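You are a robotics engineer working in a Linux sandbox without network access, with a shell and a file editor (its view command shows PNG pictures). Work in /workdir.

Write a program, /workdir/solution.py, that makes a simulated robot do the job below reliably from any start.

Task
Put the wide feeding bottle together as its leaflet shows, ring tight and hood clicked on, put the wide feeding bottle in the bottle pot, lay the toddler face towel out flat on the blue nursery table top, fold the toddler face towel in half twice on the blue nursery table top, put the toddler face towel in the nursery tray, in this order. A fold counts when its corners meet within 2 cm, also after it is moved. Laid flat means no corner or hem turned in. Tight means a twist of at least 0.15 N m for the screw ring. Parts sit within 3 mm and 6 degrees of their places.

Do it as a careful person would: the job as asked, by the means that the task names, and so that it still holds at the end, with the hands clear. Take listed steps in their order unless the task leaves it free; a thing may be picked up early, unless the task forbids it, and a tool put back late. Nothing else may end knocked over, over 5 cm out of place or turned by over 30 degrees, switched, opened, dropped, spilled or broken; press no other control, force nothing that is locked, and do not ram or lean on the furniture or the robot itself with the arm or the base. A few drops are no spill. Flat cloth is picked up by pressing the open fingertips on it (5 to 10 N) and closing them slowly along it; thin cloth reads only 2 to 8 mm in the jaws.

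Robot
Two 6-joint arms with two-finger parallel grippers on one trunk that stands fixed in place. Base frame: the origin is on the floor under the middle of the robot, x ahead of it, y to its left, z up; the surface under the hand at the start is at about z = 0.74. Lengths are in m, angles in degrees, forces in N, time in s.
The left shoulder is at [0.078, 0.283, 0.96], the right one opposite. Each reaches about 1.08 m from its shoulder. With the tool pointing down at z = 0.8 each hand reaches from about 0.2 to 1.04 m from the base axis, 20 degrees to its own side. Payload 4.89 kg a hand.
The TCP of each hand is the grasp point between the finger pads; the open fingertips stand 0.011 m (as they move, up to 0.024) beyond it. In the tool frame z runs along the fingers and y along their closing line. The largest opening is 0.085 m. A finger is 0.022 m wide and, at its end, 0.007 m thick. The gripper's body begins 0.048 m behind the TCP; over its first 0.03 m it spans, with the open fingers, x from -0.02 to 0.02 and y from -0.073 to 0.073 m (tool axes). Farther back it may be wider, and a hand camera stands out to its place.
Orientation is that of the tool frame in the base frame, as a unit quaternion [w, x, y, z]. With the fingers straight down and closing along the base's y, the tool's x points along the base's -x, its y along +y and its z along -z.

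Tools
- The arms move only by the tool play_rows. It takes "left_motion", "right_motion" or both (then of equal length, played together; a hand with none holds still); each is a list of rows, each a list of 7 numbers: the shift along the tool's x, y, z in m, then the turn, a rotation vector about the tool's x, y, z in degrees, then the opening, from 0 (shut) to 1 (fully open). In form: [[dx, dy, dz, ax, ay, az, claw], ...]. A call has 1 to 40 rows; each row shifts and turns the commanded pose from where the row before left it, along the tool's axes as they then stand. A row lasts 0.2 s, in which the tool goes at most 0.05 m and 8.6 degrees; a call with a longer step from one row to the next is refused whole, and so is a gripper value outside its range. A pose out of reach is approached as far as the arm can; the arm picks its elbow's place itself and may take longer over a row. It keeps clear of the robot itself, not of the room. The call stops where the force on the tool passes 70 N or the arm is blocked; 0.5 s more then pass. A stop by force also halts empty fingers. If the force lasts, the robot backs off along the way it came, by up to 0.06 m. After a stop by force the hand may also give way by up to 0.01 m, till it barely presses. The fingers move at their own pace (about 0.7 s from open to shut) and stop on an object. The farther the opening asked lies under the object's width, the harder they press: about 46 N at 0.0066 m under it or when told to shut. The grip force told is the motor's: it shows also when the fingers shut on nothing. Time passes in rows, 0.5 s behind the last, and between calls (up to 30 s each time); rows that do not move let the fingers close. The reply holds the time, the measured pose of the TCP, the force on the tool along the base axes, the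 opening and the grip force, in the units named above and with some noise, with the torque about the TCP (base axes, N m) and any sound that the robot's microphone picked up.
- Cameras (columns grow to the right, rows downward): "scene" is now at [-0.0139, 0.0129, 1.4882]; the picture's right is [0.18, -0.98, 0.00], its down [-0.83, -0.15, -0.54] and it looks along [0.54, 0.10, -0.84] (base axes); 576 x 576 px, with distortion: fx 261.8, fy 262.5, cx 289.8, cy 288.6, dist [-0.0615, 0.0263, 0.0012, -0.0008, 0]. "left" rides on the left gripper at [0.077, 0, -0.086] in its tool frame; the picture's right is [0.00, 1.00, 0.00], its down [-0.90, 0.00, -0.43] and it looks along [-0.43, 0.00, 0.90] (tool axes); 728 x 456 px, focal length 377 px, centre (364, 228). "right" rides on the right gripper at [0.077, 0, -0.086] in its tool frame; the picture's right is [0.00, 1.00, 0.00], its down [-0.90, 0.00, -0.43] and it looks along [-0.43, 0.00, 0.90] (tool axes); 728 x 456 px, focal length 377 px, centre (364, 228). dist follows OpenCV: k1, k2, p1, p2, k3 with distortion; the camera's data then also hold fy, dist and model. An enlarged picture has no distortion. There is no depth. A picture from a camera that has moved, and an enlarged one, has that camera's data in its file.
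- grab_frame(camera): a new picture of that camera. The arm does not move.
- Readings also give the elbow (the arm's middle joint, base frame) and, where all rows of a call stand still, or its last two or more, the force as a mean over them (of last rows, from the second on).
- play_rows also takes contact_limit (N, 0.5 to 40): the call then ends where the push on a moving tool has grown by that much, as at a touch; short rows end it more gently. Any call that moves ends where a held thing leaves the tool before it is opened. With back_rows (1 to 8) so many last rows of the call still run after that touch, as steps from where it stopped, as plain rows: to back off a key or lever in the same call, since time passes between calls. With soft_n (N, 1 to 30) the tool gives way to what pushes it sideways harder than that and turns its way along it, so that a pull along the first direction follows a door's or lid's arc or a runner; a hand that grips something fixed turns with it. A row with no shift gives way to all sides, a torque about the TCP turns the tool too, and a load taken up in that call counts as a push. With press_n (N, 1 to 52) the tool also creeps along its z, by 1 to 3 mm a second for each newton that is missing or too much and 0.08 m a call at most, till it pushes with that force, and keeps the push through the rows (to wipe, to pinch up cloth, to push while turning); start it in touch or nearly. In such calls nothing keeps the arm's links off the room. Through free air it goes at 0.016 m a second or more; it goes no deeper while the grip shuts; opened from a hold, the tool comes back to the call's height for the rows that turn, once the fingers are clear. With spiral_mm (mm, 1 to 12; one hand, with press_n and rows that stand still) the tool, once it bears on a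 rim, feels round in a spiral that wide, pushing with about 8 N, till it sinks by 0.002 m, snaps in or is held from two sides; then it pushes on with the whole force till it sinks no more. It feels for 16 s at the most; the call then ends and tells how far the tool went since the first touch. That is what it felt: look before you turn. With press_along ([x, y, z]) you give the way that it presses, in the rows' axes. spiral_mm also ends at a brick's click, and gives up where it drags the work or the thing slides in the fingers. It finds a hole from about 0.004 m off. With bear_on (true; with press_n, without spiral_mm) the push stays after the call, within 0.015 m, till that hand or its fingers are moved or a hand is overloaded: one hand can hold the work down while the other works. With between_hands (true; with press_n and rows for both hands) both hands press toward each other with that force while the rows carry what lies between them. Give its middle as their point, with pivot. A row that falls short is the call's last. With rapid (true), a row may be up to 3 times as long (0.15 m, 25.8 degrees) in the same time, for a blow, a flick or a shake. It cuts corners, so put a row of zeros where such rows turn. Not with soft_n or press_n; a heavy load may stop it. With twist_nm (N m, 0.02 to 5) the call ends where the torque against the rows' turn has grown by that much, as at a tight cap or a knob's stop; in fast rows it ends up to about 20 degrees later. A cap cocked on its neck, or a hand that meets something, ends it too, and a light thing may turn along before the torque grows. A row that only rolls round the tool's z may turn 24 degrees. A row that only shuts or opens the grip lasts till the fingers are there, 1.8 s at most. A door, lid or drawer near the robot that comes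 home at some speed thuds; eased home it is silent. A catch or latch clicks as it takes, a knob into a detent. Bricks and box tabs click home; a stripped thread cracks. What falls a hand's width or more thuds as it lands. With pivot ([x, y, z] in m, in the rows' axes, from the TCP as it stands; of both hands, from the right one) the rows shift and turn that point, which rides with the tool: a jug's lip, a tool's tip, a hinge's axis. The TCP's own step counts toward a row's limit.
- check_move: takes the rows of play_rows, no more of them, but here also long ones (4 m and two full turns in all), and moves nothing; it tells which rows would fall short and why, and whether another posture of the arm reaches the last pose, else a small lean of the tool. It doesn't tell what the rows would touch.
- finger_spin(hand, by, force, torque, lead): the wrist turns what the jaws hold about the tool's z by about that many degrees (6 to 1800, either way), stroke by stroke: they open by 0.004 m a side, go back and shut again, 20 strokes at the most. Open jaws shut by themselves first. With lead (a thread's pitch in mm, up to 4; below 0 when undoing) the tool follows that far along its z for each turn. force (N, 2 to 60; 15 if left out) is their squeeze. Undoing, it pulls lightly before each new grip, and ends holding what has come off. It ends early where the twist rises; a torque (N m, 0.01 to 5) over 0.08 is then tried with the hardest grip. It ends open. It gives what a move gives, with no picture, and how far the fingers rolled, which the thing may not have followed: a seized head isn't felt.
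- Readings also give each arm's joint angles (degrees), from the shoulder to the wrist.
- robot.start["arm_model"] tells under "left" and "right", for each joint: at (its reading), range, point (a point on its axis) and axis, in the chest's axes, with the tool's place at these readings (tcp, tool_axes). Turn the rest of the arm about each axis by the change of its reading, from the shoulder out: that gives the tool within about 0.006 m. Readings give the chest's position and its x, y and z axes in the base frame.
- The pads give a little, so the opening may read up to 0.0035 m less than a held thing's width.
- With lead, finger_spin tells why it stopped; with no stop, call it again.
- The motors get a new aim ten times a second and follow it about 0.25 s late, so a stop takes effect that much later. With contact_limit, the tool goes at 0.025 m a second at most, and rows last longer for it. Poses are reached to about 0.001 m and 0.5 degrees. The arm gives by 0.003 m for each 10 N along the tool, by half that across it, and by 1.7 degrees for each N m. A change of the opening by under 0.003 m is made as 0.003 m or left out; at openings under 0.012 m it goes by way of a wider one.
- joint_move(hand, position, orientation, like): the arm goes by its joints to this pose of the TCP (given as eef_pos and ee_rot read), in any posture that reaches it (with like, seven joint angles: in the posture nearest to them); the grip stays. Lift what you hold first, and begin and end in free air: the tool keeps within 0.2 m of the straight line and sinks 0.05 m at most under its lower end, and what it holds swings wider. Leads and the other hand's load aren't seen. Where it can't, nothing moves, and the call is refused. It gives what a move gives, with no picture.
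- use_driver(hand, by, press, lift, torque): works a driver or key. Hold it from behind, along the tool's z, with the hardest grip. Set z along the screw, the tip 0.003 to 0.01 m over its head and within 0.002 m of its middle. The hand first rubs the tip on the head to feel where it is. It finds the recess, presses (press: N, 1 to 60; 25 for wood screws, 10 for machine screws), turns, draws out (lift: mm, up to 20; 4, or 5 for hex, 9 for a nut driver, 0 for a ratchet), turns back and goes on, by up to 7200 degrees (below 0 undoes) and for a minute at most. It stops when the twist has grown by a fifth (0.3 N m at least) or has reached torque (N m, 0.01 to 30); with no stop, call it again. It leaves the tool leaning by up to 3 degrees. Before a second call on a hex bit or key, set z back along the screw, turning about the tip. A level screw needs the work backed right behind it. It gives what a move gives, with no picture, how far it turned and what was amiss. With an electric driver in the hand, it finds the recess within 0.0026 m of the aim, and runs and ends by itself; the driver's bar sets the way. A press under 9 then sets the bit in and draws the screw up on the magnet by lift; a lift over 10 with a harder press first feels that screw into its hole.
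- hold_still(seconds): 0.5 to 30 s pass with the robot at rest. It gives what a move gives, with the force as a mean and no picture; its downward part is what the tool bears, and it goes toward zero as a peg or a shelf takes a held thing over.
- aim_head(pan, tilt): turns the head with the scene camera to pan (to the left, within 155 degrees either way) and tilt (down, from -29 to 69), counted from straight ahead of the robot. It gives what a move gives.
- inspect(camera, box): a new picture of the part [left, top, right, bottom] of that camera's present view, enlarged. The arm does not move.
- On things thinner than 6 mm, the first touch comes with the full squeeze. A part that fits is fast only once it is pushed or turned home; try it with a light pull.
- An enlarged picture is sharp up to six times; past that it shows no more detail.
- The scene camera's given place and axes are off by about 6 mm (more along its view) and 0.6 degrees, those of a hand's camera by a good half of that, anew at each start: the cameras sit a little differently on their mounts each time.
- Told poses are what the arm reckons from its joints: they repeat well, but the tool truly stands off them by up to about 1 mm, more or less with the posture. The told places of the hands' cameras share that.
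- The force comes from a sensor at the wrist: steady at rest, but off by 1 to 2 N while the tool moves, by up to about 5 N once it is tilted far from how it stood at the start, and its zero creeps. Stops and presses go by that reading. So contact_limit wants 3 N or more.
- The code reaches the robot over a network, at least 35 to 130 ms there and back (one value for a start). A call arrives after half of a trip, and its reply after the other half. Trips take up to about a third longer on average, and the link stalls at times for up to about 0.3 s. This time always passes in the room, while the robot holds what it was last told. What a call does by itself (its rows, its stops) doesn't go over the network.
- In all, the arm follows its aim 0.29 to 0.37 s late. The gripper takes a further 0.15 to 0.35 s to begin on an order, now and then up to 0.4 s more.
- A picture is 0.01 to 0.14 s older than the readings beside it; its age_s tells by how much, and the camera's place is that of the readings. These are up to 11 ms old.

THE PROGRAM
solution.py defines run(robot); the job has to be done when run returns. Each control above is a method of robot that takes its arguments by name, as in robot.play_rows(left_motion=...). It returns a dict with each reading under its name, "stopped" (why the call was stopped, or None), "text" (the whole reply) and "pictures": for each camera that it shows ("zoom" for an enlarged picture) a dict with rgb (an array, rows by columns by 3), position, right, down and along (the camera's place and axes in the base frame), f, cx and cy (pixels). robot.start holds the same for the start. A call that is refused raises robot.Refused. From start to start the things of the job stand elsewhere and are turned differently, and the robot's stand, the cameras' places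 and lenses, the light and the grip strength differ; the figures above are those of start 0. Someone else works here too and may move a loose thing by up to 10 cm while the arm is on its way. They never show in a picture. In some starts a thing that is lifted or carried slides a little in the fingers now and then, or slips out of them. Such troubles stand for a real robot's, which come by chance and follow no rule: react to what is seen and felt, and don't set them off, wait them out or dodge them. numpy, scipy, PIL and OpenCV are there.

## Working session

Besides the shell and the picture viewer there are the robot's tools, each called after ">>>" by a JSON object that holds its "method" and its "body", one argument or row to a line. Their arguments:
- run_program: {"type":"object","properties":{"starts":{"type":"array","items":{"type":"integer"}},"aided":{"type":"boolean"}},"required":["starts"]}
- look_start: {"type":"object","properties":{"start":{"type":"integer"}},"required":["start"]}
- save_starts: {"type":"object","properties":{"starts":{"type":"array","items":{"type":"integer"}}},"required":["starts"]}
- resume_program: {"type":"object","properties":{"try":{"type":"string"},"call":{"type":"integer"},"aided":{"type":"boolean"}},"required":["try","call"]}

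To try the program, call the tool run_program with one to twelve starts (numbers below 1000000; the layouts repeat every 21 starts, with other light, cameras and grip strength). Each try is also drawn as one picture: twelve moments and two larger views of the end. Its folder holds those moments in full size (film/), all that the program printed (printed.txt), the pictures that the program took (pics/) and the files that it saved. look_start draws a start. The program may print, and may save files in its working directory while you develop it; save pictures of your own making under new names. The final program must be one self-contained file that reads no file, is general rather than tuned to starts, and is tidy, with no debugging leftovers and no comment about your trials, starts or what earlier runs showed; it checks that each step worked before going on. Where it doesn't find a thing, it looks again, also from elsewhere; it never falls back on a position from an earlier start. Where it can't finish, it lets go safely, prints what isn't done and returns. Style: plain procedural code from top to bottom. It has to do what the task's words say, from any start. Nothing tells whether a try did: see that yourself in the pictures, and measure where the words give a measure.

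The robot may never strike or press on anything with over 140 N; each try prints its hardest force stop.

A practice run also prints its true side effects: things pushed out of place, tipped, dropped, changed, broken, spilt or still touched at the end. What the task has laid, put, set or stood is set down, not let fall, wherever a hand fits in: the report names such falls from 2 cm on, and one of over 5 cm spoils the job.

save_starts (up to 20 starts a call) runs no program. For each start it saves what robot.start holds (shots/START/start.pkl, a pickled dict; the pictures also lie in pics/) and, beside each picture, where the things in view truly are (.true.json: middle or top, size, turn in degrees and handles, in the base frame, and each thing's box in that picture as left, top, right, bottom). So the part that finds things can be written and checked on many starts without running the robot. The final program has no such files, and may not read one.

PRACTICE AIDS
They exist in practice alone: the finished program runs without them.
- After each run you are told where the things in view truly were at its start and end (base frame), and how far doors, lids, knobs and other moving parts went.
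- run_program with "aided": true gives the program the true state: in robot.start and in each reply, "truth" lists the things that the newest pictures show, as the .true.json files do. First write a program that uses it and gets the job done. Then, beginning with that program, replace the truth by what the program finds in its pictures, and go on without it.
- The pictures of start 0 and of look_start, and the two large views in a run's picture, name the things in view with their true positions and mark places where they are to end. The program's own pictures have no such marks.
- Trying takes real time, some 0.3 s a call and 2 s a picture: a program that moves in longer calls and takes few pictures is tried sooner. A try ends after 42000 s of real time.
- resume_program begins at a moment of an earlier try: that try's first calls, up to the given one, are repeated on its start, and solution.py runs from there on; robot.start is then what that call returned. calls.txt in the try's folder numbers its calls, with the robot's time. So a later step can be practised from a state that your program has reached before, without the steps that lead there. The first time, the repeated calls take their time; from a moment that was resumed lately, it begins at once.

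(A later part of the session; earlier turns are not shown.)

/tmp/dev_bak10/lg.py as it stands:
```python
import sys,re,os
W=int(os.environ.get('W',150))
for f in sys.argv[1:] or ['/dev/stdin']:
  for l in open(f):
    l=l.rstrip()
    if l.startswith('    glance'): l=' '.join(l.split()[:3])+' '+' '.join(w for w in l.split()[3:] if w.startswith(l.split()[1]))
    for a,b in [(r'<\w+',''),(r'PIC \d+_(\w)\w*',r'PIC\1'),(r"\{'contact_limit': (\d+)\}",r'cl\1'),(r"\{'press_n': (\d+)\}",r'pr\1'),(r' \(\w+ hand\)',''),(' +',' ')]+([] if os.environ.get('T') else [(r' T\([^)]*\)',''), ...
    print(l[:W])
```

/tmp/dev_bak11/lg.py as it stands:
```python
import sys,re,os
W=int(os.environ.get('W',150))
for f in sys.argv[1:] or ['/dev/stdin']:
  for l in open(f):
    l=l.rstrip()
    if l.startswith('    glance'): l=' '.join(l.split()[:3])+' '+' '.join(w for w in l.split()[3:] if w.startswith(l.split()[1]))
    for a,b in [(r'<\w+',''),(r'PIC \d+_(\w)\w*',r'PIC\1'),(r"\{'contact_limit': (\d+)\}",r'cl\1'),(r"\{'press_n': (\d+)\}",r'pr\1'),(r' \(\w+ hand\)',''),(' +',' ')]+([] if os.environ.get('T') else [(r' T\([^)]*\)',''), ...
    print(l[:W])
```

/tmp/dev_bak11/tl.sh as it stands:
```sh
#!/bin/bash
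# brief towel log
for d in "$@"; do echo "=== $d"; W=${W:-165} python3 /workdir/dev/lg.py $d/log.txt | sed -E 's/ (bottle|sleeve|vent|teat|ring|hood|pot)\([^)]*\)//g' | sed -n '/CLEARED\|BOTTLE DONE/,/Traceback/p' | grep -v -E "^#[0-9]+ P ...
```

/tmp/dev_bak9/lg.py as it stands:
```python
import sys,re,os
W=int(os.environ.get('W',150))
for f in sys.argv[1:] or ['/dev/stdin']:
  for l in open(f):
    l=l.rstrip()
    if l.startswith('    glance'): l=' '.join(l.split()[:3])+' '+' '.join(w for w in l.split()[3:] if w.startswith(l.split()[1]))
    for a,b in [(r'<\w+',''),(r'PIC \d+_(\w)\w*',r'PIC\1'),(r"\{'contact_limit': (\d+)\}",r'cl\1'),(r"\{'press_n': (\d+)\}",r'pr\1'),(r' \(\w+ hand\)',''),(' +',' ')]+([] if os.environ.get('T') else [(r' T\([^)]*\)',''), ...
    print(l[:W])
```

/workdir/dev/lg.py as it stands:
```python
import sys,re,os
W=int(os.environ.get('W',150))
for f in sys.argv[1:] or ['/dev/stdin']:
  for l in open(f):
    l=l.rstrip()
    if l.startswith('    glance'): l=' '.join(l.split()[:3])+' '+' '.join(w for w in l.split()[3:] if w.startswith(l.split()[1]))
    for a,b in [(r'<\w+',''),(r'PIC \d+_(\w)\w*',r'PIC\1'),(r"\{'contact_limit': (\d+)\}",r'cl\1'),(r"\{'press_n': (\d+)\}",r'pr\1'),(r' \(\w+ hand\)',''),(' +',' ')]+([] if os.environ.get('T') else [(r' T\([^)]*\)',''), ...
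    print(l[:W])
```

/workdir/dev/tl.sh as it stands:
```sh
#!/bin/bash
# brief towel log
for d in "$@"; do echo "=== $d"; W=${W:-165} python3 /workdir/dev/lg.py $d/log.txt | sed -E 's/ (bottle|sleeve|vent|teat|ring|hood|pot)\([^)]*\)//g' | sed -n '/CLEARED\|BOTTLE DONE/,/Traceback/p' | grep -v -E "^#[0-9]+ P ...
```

>>> {"method": "run_program", "body": {
  "starts": [8,12,14,15,17,19],
  "aided": true
}}

```text
start 8: the program ran to its end; ended at 437 s after 269 calls; force stops 0; side effects: none; picture: runs/028_start8/film.png
truly, at the start (base frame, m): wide feeding bottle middle [0.543, 0.072, 0.792], turned 172.0 degrees; grip sleeve middle [0.535, 0.202, 0.756], turned -88.0 degrees; air vent middle [0.629, -0.064, 0.75], turned 132.0 degrees; amber teat middle [0.702, 0.065, 0.76], turned 142.0 degrees; screw ring middle [0.353, -0.065, 0.751], turned -99.0 degrees; teat hood middle [0.458, -0.095, 0.766], turned 140.0 degrees; bottle pot top [0.388, 0.022, 0.744], turned 93.0 degrees; toddler face towel middle [0.529, 0.373, 0.765], its own corners [[0.611, 0.405, 0.776], [0.62, 0.332, 0.747], [0.604, 0.361, 0.763], [0.462, 0.472, 0.747]], 28% lying open; blue nursery table top top [0.655, 0.05, 0.74], turned -90.0 degrees; nursery tray top [0.545, -0.301, 0.744], turned -77.0 degrees; small towel basket middle [0.534, 0.396, 0.762], turned -68.0 degrees; bottle leaflet middle [0.855, 0.1, 0.873], turned -94.0 degrees; nursery tray middle [0.545, -0.301, 0.757], turned -77.0 degrees; bottle pot middle [0.388, 0.022, 0.77], turned 93.0 degrees
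truly, at the end (base frame, m): wide feeding bottle middle [0.381, 0.024, 0.796], turned -175.0 degrees; grip sleeve middle [0.381, 0.024, 0.771], turned 50.0 degrees; screw ring middle [0.381, 0.024, 0.849], turned -111.0 degrees; teat hood middle [0.381, 0.024, 0.875], turned 54.0 degrees; toddler face towel middle [0.604, 0.049, 0.743], its own corners [[0.519, 0.236, 0.743], [0.769, 0.184, 0.757], [0.701, -0.133, 0.751], [0.441, -0.092, 0.743]], 97% lying open; blue nursery table top top [0.655, 0.05, 0.74], turned -90.0 degrees; nursery tray top [0.545, -0.301, 0.744], turned -77.0 degrees; small towel basket middle [0.534, 0.396, 0.762], turned -68.0 degrees; nursery tray middle [0.545, -0.301, 0.757], turned -77.0 degrees
GIVEUP the bottle did not go into the pot
GIVEUP the towel is not folded in the tray

start 12: the program ran to its end; ended at 552 s after 314 calls; force stops 0; side effects: none; picture: runs/028_start12/film.png
truly, at the start (base frame, m): wide feeding bottle middle [0.637, 0.082, 0.792], turned 146.0 degrees; grip sleeve middle [0.377, 0.135, 0.756], turned -151.0 degrees; air vent middle [0.541, 0.054, 0.75], turned -79.0 degrees; amber teat middle [0.489, 0.176, 0.76], turned 0.0 degrees; screw ring middle [0.597, -0.063, 0.751], turned -86.0 degrees; teat hood middle [0.438, 0.039, 0.766], turned 151.0 degrees; toddler face towel middle [0.529, 0.371, 0.765], its own corners [[0.61, 0.403, 0.776], [0.62, 0.332, 0.748], [0.601, 0.355, 0.759], [0.465, 0.446, 0.782]], 28% lying open; blue nursery table top top [0.655, 0.05, 0.74], turned -90.0 degrees; nursery tray top [0.635, -0.308, 0.744], turned -68.0 degrees; nursery tray middle [0.635, -0.308, 0.757], turned -68.0 degrees; bottle pot middle [0.408, -0.268, 0.77],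 turned -104.0 degrees; bottle leaflet middle [0.858, 0.074, 0.873], turned -78.0 degrees; small towel basket middle [0.53, 0.356, 0.762], turned -77.0 degrees
truly, at the end (base frame, m): wide feeding bottle middle [0.405, -0.266, 0.796], turned -1.0 degrees; grip sleeve middle [0.406, -0.266, 0.771], turned 68.0 degrees; screw ring middle [0.405, -0.266, 0.849], turned 162.0 degrees; teat hood middle [0.405, -0.266, 0.875], turned 58.0 degrees; bottle pot top [0.408, -0.268, 0.744], turned -104.0 degrees; toddler face towel middle [0.495, 0.024, 0.743], its own corners [[0.63, -0.141, 0.743], [0.368, -0.147, 0.743], [0.363, 0.191, 0.746], [0.628, 0.193, 0.749]], 100% lying open; blue nursery table top top [0.655, 0.05, 0.74], turned -90.0 degrees; nursery tray top [0.635, -0.308, 0.744], turned -68.0 degrees; small towel basket middle [0.53, 0.356, 0.762], turned -77.0 degrees; bottle pot middle [0.408, -0.268, 0.77], turned -104.0 degrees; nursery tray middle [0.635, -0.308, 0.757], turned -68.0 degrees
GIVEUP the towel is not folded in the tray

start 14: the program ran to its end; ended at 879 s after 543 calls; force stops 0; side effects: face towel is still touched; picture: runs/028_start14/film.png
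truly, at the start (base frame, m): wide feeding bottle middle [0.635, 0.16, 0.792], turned 1.0 degrees; grip sleeve middle [0.534, 0.243, 0.756], turned -49.0 degrees; air vent middle [0.595, -0.034, 0.75], turned -176.0 degrees; amber teat middle [0.648, 0.032, 0.76], turned 26.0 degrees; screw ring middle [0.732, 0.01, 0.751], turned 92.0 degrees; teat hood middle [0.762, 0.144, 0.766], turned 52.0 degrees; bottle pot top [0.49, 0.029, 0.744], turned 54.0 degrees; toddler face towel middle [0.627, 0.429, 0.767], its own corners [[0.707, 0.458, 0.785], [0.715, 0.388, 0.762], [0.698, 0.406, 0.772], [0.559, 0.527, 0.747]], 26% lying open; blue nursery table top top [0.755, 0.1, 0.74], turned -90.0 degrees; nursery tray top [0.657, -0.246, 0.744], turned -87.0 degrees; nursery tray middle [0.657, -0.246, 0.757], turned -87.0 degrees; small towel basket middle [0.629, 0.462, 0.762], turned -69.0 degrees; bottle pot middle [0.49, 0.029, 0.77], turned 54.0 degrees
truly, at the end (base frame, m): wide feeding bottle middle [0.428, -0.251, 0.796], turned 20.0 degrees; grip sleeve middle [0.427, -0.251, 0.771], turned -43.0 degrees; screw ring middle [0.428, -0.251, 0.849], turned 100.0 degrees; teat hood middle [0.428, -0.251, 0.875], turned -35.0 degrees; toddler face towel middle [0.603, -0.039, 1.317], its own corners [[0.556, -0.027, 1.179], [0.647, -0.03, 1.151], [0.602, -0.085, 1.323], [0.605, -0.101, 1.422]], 12% lying open; blue nursery table top top [0.755, 0.1, 0.74], turned -90.0 degrees; nursery tray top [0.657, -0.246, 0.744], turned -87.0 degrees
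 hand_picture
    picture = robot.grab_frame(camera=hand)['pictures'][hand]
              ~~~~~~~~~~~~~~~~^^^^^^^^^^^^^
  File "solution.py", line 1670, in call
    if _tm.time()-_T0>CAP: raise RuntimeError('wall cap')
                           ^^^^^^^^^^^^^^^^^^^^^^^^^^^^^^
RuntimeError: wall cap

start 15: the program ran to its end; ended at 908 s after 487 calls; force stops 0; side effects: face towel is still touched; picture: runs/028_start15/film.png
truly, at the start (base frame, m): wide feeding bottle middle [0.427, 0.046, 0.792], turned 98.0 degrees; grip sleeve middle [0.71, 0.185, 0.756], turned -36.0 degrees; air vent middle [0.622, 0.129, 0.75], turned -121.0 degrees; amber teat middle [0.545, 0.011, 0.76], turned 124.0 degrees; screw ring middle [0.629, 0.003, 0.751], turned 110.0 degrees; teat hood middle [0.725, -0.02, 0.766], turned 66.0 degrees; toddler face towel middle [0.58, 0.422, 0.765], its own corners [[0.661, 0.452, 0.775], [0.67, 0.382, 0.749], [0.652, 0.403, 0.756], [0.5, 0.51, 0.766]], 27% lying open; blue nursery table top top [0.705, 0.1, 0.74], turned -90.0 degrees; nursery tray top [0.635, -0.233, 0.744], turned -88.0 degrees; nursery tray middle [0.635, -0.233, 0.757], turned -88.0 degrees; bottle pot middle [0.441, -0.247, 0.77], turned -63.0 degrees; small towel basket middle [0.617, 0.412, 0.762], turned -88.0 degrees
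truly, at the end (base frame, m): wide feeding bottle middle [0.44, -0.248, 0.796], turned 114.0 degrees; grip sleeve middle [0.441, -0.248, 0.771], turned -16.0 degrees; screw ring middle [0.44, -0.248, 0.849], turned 158.0 degrees; teat hood middle [0.44, -0.248, 0.875], turned -24.0 degrees; toddler face towel middle [0.592, 0.054, 1.315], its own corners [[0.665, 0.081, 1.31], [0.541, 0.12, 1.278], [0.579, 0.061, 1.159], [0.579, 0.0, 1.202]], 15% lying open; blue nursery table top top [0.705, 0.1, 0.74], turned -90.0 degrees; nursery tray top [0.635, -0.233, 0.744], turned -88.0 degrees
 hand_picture
    picture = robot.grab_frame(camera=hand)['pictures'][hand]
              ~~~~~~~~~~~~~~~~^^^^^^^^^^^^^
  File "solution.py", line 1670, in call
    if _tm.time()-_T0>CAP: raise RuntimeError('wall cap')
                           ^^^^^^^^^^^^^^^^^^^^^^^^^^^^^^
RuntimeError: wall cap

start 17: the program ran to its end; ended at 832 s after 494 calls; force stops 0; side effects: face towel is still touched; picture: runs/028_start17/film.png
truly, at the start (base frame, m): wide feeding bottle middle [0.683, -0.181, 0.792], turned -176.0 degrees; grip sleeve middle [0.563, -0.124, 0.756], turned 94.0 degrees; air vent middle [0.501, 0.009, 0.75], turned 168.0 degrees; amber teat middle [0.564, 0.017, 0.76], turned 119.0 degrees; screw ring middle [0.701, -0.039, 0.751], turned 0.0 degrees; teat hood middle [0.482, -0.107, 0.766], turned -65.0 degrees; bottle pot top [0.4, -0.273, 0.744], turned -101.0 degrees; toddler face towel middle [0.583, 0.276, 0.768], its own corners [[0.662, 0.306, 0.776], [0.671, 0.233, 0.75], [0.656, 0.257, 0.759], [0.541, 0.368, 0.75]], 25% lying open; blue nursery table top top [0.705, -0.05, 0.74], turned -90.0 degrees; nursery tray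 top [0.607, -0.371, 0.744], turned -93.0 degrees; small towel basket middle [0.631, 0.296, 0.762], turned -114.0 degrees; nursery tray middle [0.607, -0.371, 0.757], turned -93.0 degrees; bottle pot middle [0.4, -0.273, 0.77], turned -101.0 degrees
truly, at the end (base frame, m): wide feeding bottle middle [0.374, -0.392, 0.796], turned -20.0 degrees; grip sleeve middle [0.374, -0.391, 0.771], turned -59.0 degrees; screw ring middle [0.374, -0.392, 0.849], turned 77.0 degrees; teat hood middle [0.374, -0.392, 0.875], turned -152.0 degrees; toddler face towel middle [0.604, -0.055, 1.27], its own corners [[0.564, -0.064, 1.484], [0.564, -0.095, 1.247], [0.663, -0.039, 1.072], [0.577, 0.0, 1.163]], 15% lying open; blue nursery table top top [0.705, -0.05, 0.74], turned -90.0 degrees; nursery tray top [0.607, -0.371, 0.744], turned -93.0 degrees
9, in play
    READING.update(robot.play_rows(**rows, **options))
                   ~~~~~~~~~~~~~~~^^^^^^^^^^^^^^^^^^^
  File "solution.py", line 1670, in call
    if _tm.time()-_T0>CAP: raise RuntimeError('wall cap')
                           ^^^^^^^^^^^^^^^^^^^^^^^^^^^^^^
RuntimeError: wall cap

start 19: the program ran to its end; ended at 891 s after 490 calls; force stops 0; side effects: face towel is still touched; picture: runs/028_start19/film.png
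truly, at the start (base frame, m): wide feeding bottle middle [0.547, 0.299, 0.792], turned -20.0 degrees; grip sleeve middle [0.599, 0.158, 0.756], turned -84.0 degrees; air vent middle [0.564, 0.079, 0.75], turned 48.0 degrees; amber teat middle [0.765, 0.089, 0.76], turned -26.0 degrees; screw ring middle [0.69, 0.078, 0.751], turned 35.0 degrees; teat hood middle [0.678, 0.198, 0.766], turned -180.0 degrees; bottle pot top [0.451, -0.137, 0.744], turned -79.0 degrees; toddler face towel middle [0.629, 0.479, 0.768], its own corners [[0.71, 0.507, 0.776], [0.714, 0.431, 0.747], [0.705, 0.463, 0.771], [0.566, 0.576, 0.747]], 26% lying open; blue nursery table top top [0.755, 0.15, 0.74], turned -90.0 degrees; nursery tray top [0.662, -0.163, 0.744], turned -107.0 degrees; small towel basket middle [0.62, 0.52, 0.762], turned -105.0 degrees; bottle pot middle [0.451, -0.137, 0.77], turned -79.0 degrees; nursery tray middle [0.662, -0.163, 0.757], turned -107.0 degrees
truly, at the end (base frame, m): wide feeding bottle middle [0.45, -0.137, 0.796], turned -52.0 degrees; grip sleeve middle [0.45, -0.138, 0.771], turned -105.0 degrees; screw ring middle [0.45, -0.137, 0.849], turned -45.0 degrees; teat hood middle [0.45, -0.137, 0.875], turned 90.0 degrees; toddler face towel middle [0.595, 0.17, 0.998], its own corners [[0.623, -0.001, 1.073], [0.568, 0.182, 1.068], [0.589, 0.312, 0.854], [0.572, 0.271, 1.08]], 18% lying open; blue nursery table top top [0.755, 0.15, 0.74], turned -90.0 degrees; nursery tray top [0.662, -0.163, 0.744], turned -107.0 degrees; nursery tray middle [0.662, -0.163, 0.757], turned -107.0 degrees; bottle pot middle [0.451, -0.137, 0.77], turned -79.0 degrees; small towel basket middle [0.62, 0.52, 0.762], turned -105.0 degrees; bottle leaflet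 middle [0.948, 0.174, 0.873], turned -84.0 degrees
9, in play
    READING.update(robot.play_rows(**rows, **options))
                   ~~~~~~~~~~~~~~~^^^^^^^^^^^^^^^^^^^
  File "solution.py", line 1670, in call
    if _tm.time()-_T0>CAP: raise RuntimeError('wall cap')
                           ^^^^^^^^^^^^^^^^^^^^^^^^^^^^^^
RuntimeError: wall cap
```

```bash
cd /workdir; for s in 8 12 14 15 17 19; do echo "== $s"; awk '/^#[0-9]+ [0-9]+s/{t=$1" "$2} /fold_lengthwise =>|fold_across =>|put_in_tray =>|DONE|GIVEUP|END|take_diagonal => F|pinch_corners => F/{print t,$0}' runs/028_start$s/log.txt | cut -c1-110; done
```

```text
== 8
#149 285s GIVEUP the bottle did not go into the pot
#223 414s     fold_lengthwise => None
#223 414s     pinch_corners => False
#223 414s     fold_lengthwise => None
#223 414s     pinch_corners => False
#223 414s     fold_lengthwise => None
#223 414s     pinch_corners => False
#223 414s     fold_lengthwise => None
#223 414s     pinch_corners => False
#223 414s     fold_lengthwise => None
#223 414s     pinch_corners => False
#223 414s     fold_lengthwise => None
#223 414s     pinch_corners => False
#223 414s     fold_lengthwise => None
#223 414s     pinch_corners => False
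#223 414s     fold_lengthwise => None
#223 414s GIVEUP the towel is not folded in the tray
#223 414s END wall 3174
== 12
#196 392s BOTTLE DONE
#266 513s     fold_lengthwise => None
#287 545s     fold_lengthwise => None
#287 545s     pinch_corners => False
#287 545s     fold_lengthwise => None
#287 545s     pinch_corners => False
#287 545s     fold_lengthwise => None
#287 545s     pinch_corners => False
#287 545s     fold_lengthwise => None
#287 545s     pinch_corners => False
#287 545s     fold_lengthwise => None
#287 545s     pinch_corners => False
#287 545s     fold_lengthwise => None
#287 545s     pinch_corners => False
#287 545s     fold_lengthwise => None
#287 545s GIVEUP the towel is not folded in the tray
#287 545s END wall 4014
== 14
#150 280s BOTTLE DONE
#255 446s     fold_lengthwise => 10,9,8,-3
#279 472s     fold_across => 15
#299 508s     put_in_tray => 23
#419 687s     take_diagonal => False
#526 850s     fold_lengthwise => 7,-39,-10,-31
#543 879s     do_towel(robot); log('TOWEL DONE')
#543 879s END wall 9007
== 15
#141 285s BOTTLE DONE
#269 513s     fold_lengthwise => 10,6,15,-8
#293 544s     fold_across => 19
#313 581s     put_in_tray => 23
#487 908s     do_towel(robot); log('TOWEL DONE')
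#487 908s END wall 9015
== 17
#144 298s BOTTLE DONE
#228 437s     fold_lengthwise => 13,1,9,-5
#250 465s     fold_across => 15
#270 502s     put_in_tray => 22
#379 653s     take_diagonal => False
#494 832s     do_towel(robot); log('TOWEL DONE')
#494 832s END wall 9010
== 19
#164 337s BOTTLE DONE
#366 704s     fold_lengthwise => 7,-2,10,-8
#390 732s     fold_across => 23
#490 891s     do_towel(robot); log('TOWEL DONE')
#490 891s END wall 9034
```

```bash
cd /workdir; grep -n -E "put_in_pot|find_near pot|glance pot" runs/028_start8/log.txt | cut -c1-190 | head -24; echo; dev/tl.sh runs/028_start12 | tail -32 | cut -c1-170
```

```text
157:#126 252s carry:573<put_in_pot<experiment R(434.4,25.9,970.1) o50.3 F(-1.3,0.8,-1.4)  
158:#127 PIC 127_r_glance_put_in_pot bottle(433,26,890,1) sleeve(433,26,865,1) vent(433,26,941,1) teat(434,26,967,1) ring(433,26,942,1) hood(434,26,969,1)
159:    glance pot True pot(384,23)
160:#128 253s put_in_pot:928<experiment R(384.8,23.7,970.9) o50.3 F(0.2,0.2,-0.8)  
161:#129 257s put_in_pot:929<experiment R(384.8,24,917.3) o50.3 F(-1.3,0.7,-1.2) T(-9,-19,1) {'contact_limit': 4} row 13 (right hand): touch
162:#130 PIC 130_r_put_in_pot_experiment bottle(383,24,837,1) sleeve(382,24,815,4) vent(384,24,888,1) teat(384,24,914,1) ring(384,24,890,1) hood(384,24,916,1)
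163:#131 259s carry:573<put_in_pot<experiment R(434.7,23.4,967.3) o50.3 F(-1,0.4,-0.7)  
164:#132 PIC 132_r_glance_put_in_pot bottle(432,24,887,2) sleeve(431,24,862,1) vent(433,24,938,2) teat(434,24,964,2) ring(433,24,940,2) hood(434,23,966,2)
165:    glance pot True pot(384,23)
166:#133 260s put_in_pot:928<experiment R(384.1,23.4,968.1) o50.3 F(0.2,0.8,-1)  
167:#134 264s put_in_pot:929<experiment R(384.4,23.8,909.8) o50.3 F(-0.1,0.5,1.5) T(-6,-7,0) {'contact_limit': 4} row 14 (right hand): touch
168:#135 PIC 135_r_put_in_pot_experiment bottle(382,24,830,2) sleeve(381,24,814,4) vent(383,24,881,2) teat(384,24,907,2) ring(383,24,882,2) hood(384,24,909,2) pot(386,22,770,0)
169:#136 266s carry:573<put_in_pot<experiment R(434.7,23.8,967.4) o50.3 F(-0.7,1,-0.8)  
170:#137 PIC 137_r_glance_put_in_pot bottle(432,24,887,2) sleeve(431,24,862,1) vent(433,24,938,2) teat(434,24,964,2) ring(433,24,940,2) hood(434,24,966,2)
171:    glance pot True pot(383,24)
172:#138 268s put_in_pot:928<experiment R(384.5,24.1,967.3) o50.3 F(0.1,0.3,-0.6)  
173:#139 271s put_in_pot:929<experiment R(384,24.1,911.1) o50.3 F(0.5,0.4,0.9) T(-4,2,0) {'contact_limit': 4} row 14 (right hand): touch
174:#140 PIC 140_r_put_in_pot_experiment bottle(381,25,831,2) sleeve(381,25,814,4) vent(382,24,882,2) teat(383,25,908,2) ring(383,24,883,2) hood(383,24,910,2)
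175:#141 273s carry:573<put_in_pot<experiment R(433.8,24,968.2) o50.3 F(-1,-0.1,-1.3)  
176:#142 PIC 142_r_glance_put_in_pot bottle(431,24,888,2) sleeve(430,25,862,1) vent(432,24,939,2) teat(433,24,965,2) ring(433,24,940,2) hood(433,24,967,2)
177:    glance pot True pot(382,24)
178:#143 275s put_in_pot:928<experiment R(382.5,24.2,968.1) o50.3 F(-0.8,0.9,-0.8)  
179:#144 278s put_in_pot:929<experiment R(383,24.4,913.1) o50.3 F(-0.5,-0.2,0.4) T(2,-13,2) {'contact_limit': 4} row 13 (right hand): touch
180:#145 PIC 145_r_put_in_pot_experiment bottle(380,25,833,2) sleeve(380,25,814,4) vent(382,25,884,2) teat(382,25,910,2) ring(382,25,885,2) hood(382,25,912,2)

 draw_taut 0.308
#284 PICs towel (484,-142,1151) (493,-148,929) (511,188,925) (486,194,1151) open 0.09
#285 540s draw_out:1346 L(590.2,177.5,780.5) o4.0 F-0.3 R(588.4,-124.3,780) o6.5 F-0.3
#288 PICs towel (630,-141,743) (368,-147,743) (363,191,746) (628,193,749) open 1.0
 look_at_towel area 0.0904 (367,-145|93) (629,-136|97) (630,196|86) (361,192|95)
 fold_lengthwise => None
 look_at_towel area 0.0904 (367,-145|93) (629,-136|95) (629,196|85) (363,193|96)
 pinch_corners => False
 look_at_towel area 0.0904 (368,-145|93) (628,-137|95) (629,196|84) (362,192|95)
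 fold_lengthwise => None
 look_at_towel area 0.0904 (367,-145|93) (629,-136|96) (630,196|84) (361,191|94)
 pinch_corners => False
 look_at_towel area 0.0904 (367,-145|93) (629,-136|96) (629,196|84) (362,192|96)
 fold_lengthwise => None
 look_at_towel area 0.0904 (367,-145|93) (629,-136|95) (629,196|84) (362,192|96)
 pinch_corners => False
 look_at_towel area 0.0904 (367,-145|93) (628,-137|96) (629,196|85) (362,192|95)
 fold_lengthwise => None
 look_at_towel area 0.0904 (367,-145|93) (628,-137|97) (629,196|85) (362,192|95)
 pinch_corners => False
 look_at_towel area 0.0904 (367,-145|93) (629,-136|95) (628,197|84) (363,193|96)
 fold_lengthwise => None
 look_at_towel area 0.0904 (367,-145|93) (629,-136|95) (630,195|85) (362,192|95)
 pinch_corners => False
 look_at_towel area 0.0904 (367,-145|93) (629,-136|96) (630,195|85) (361,191|95)
 fold_lengthwise => None
 look_at_towel area 0.0904 (368,-145|93) (628,-137|96) (629,196|84) (362,192|96)
 pinch_corners => False
 look_at_towel area 0.0904 (368,-145|93) (628,-137|95) (629,196|84) (362,192|95)
 fold_lengthwise => None
GIVEUP the towel is not folded in the tray
END wall 4014
```

```bash
cd /workdir; ls; ls dev; wc -l dev/s*.py
```

```text
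__pycache__
dev
pics
runs
shots
solution.py
start0
summ.py
ap.py
b.sh
cls.py
cr.py
cr2.py
cr3.py
cr4.py
cr5.py
cr6.py
data.py
dbg.py
e1.py
e2.py
e3.py
e4.py
fl.py
ho.py
ids.py
kin.py
lay.py
lg.py
lib0.py
mk.sh
mock.py
old_s5c.py
r4.py
rs.py
s1_head.py
s2_vision.py
s3_move.py
s4_bottle.py
s5a_cloth.py
s5b_towel.py
s5c_fold.py
s9_run.py
sheet.py
slide.py
tc.py
tl.sh
tseq.sh
tsheet.sh
tv.py
x1.py
x2.py
x3.py
x4.py
x5.py
x6.py
   80 dev/s1_head.py
  183 dev/s2_vision.py
  240 dev/s3_move.py
  471 dev/s4_bottle.py
  118 dev/s5a_cloth.py
  323 dev/s5b_towel.py
  192 dev/s5c_fold.py
   40 dev/s9_run.py
   13 dev/sheet.py
    9 dev/slide.py
 1669 total
```

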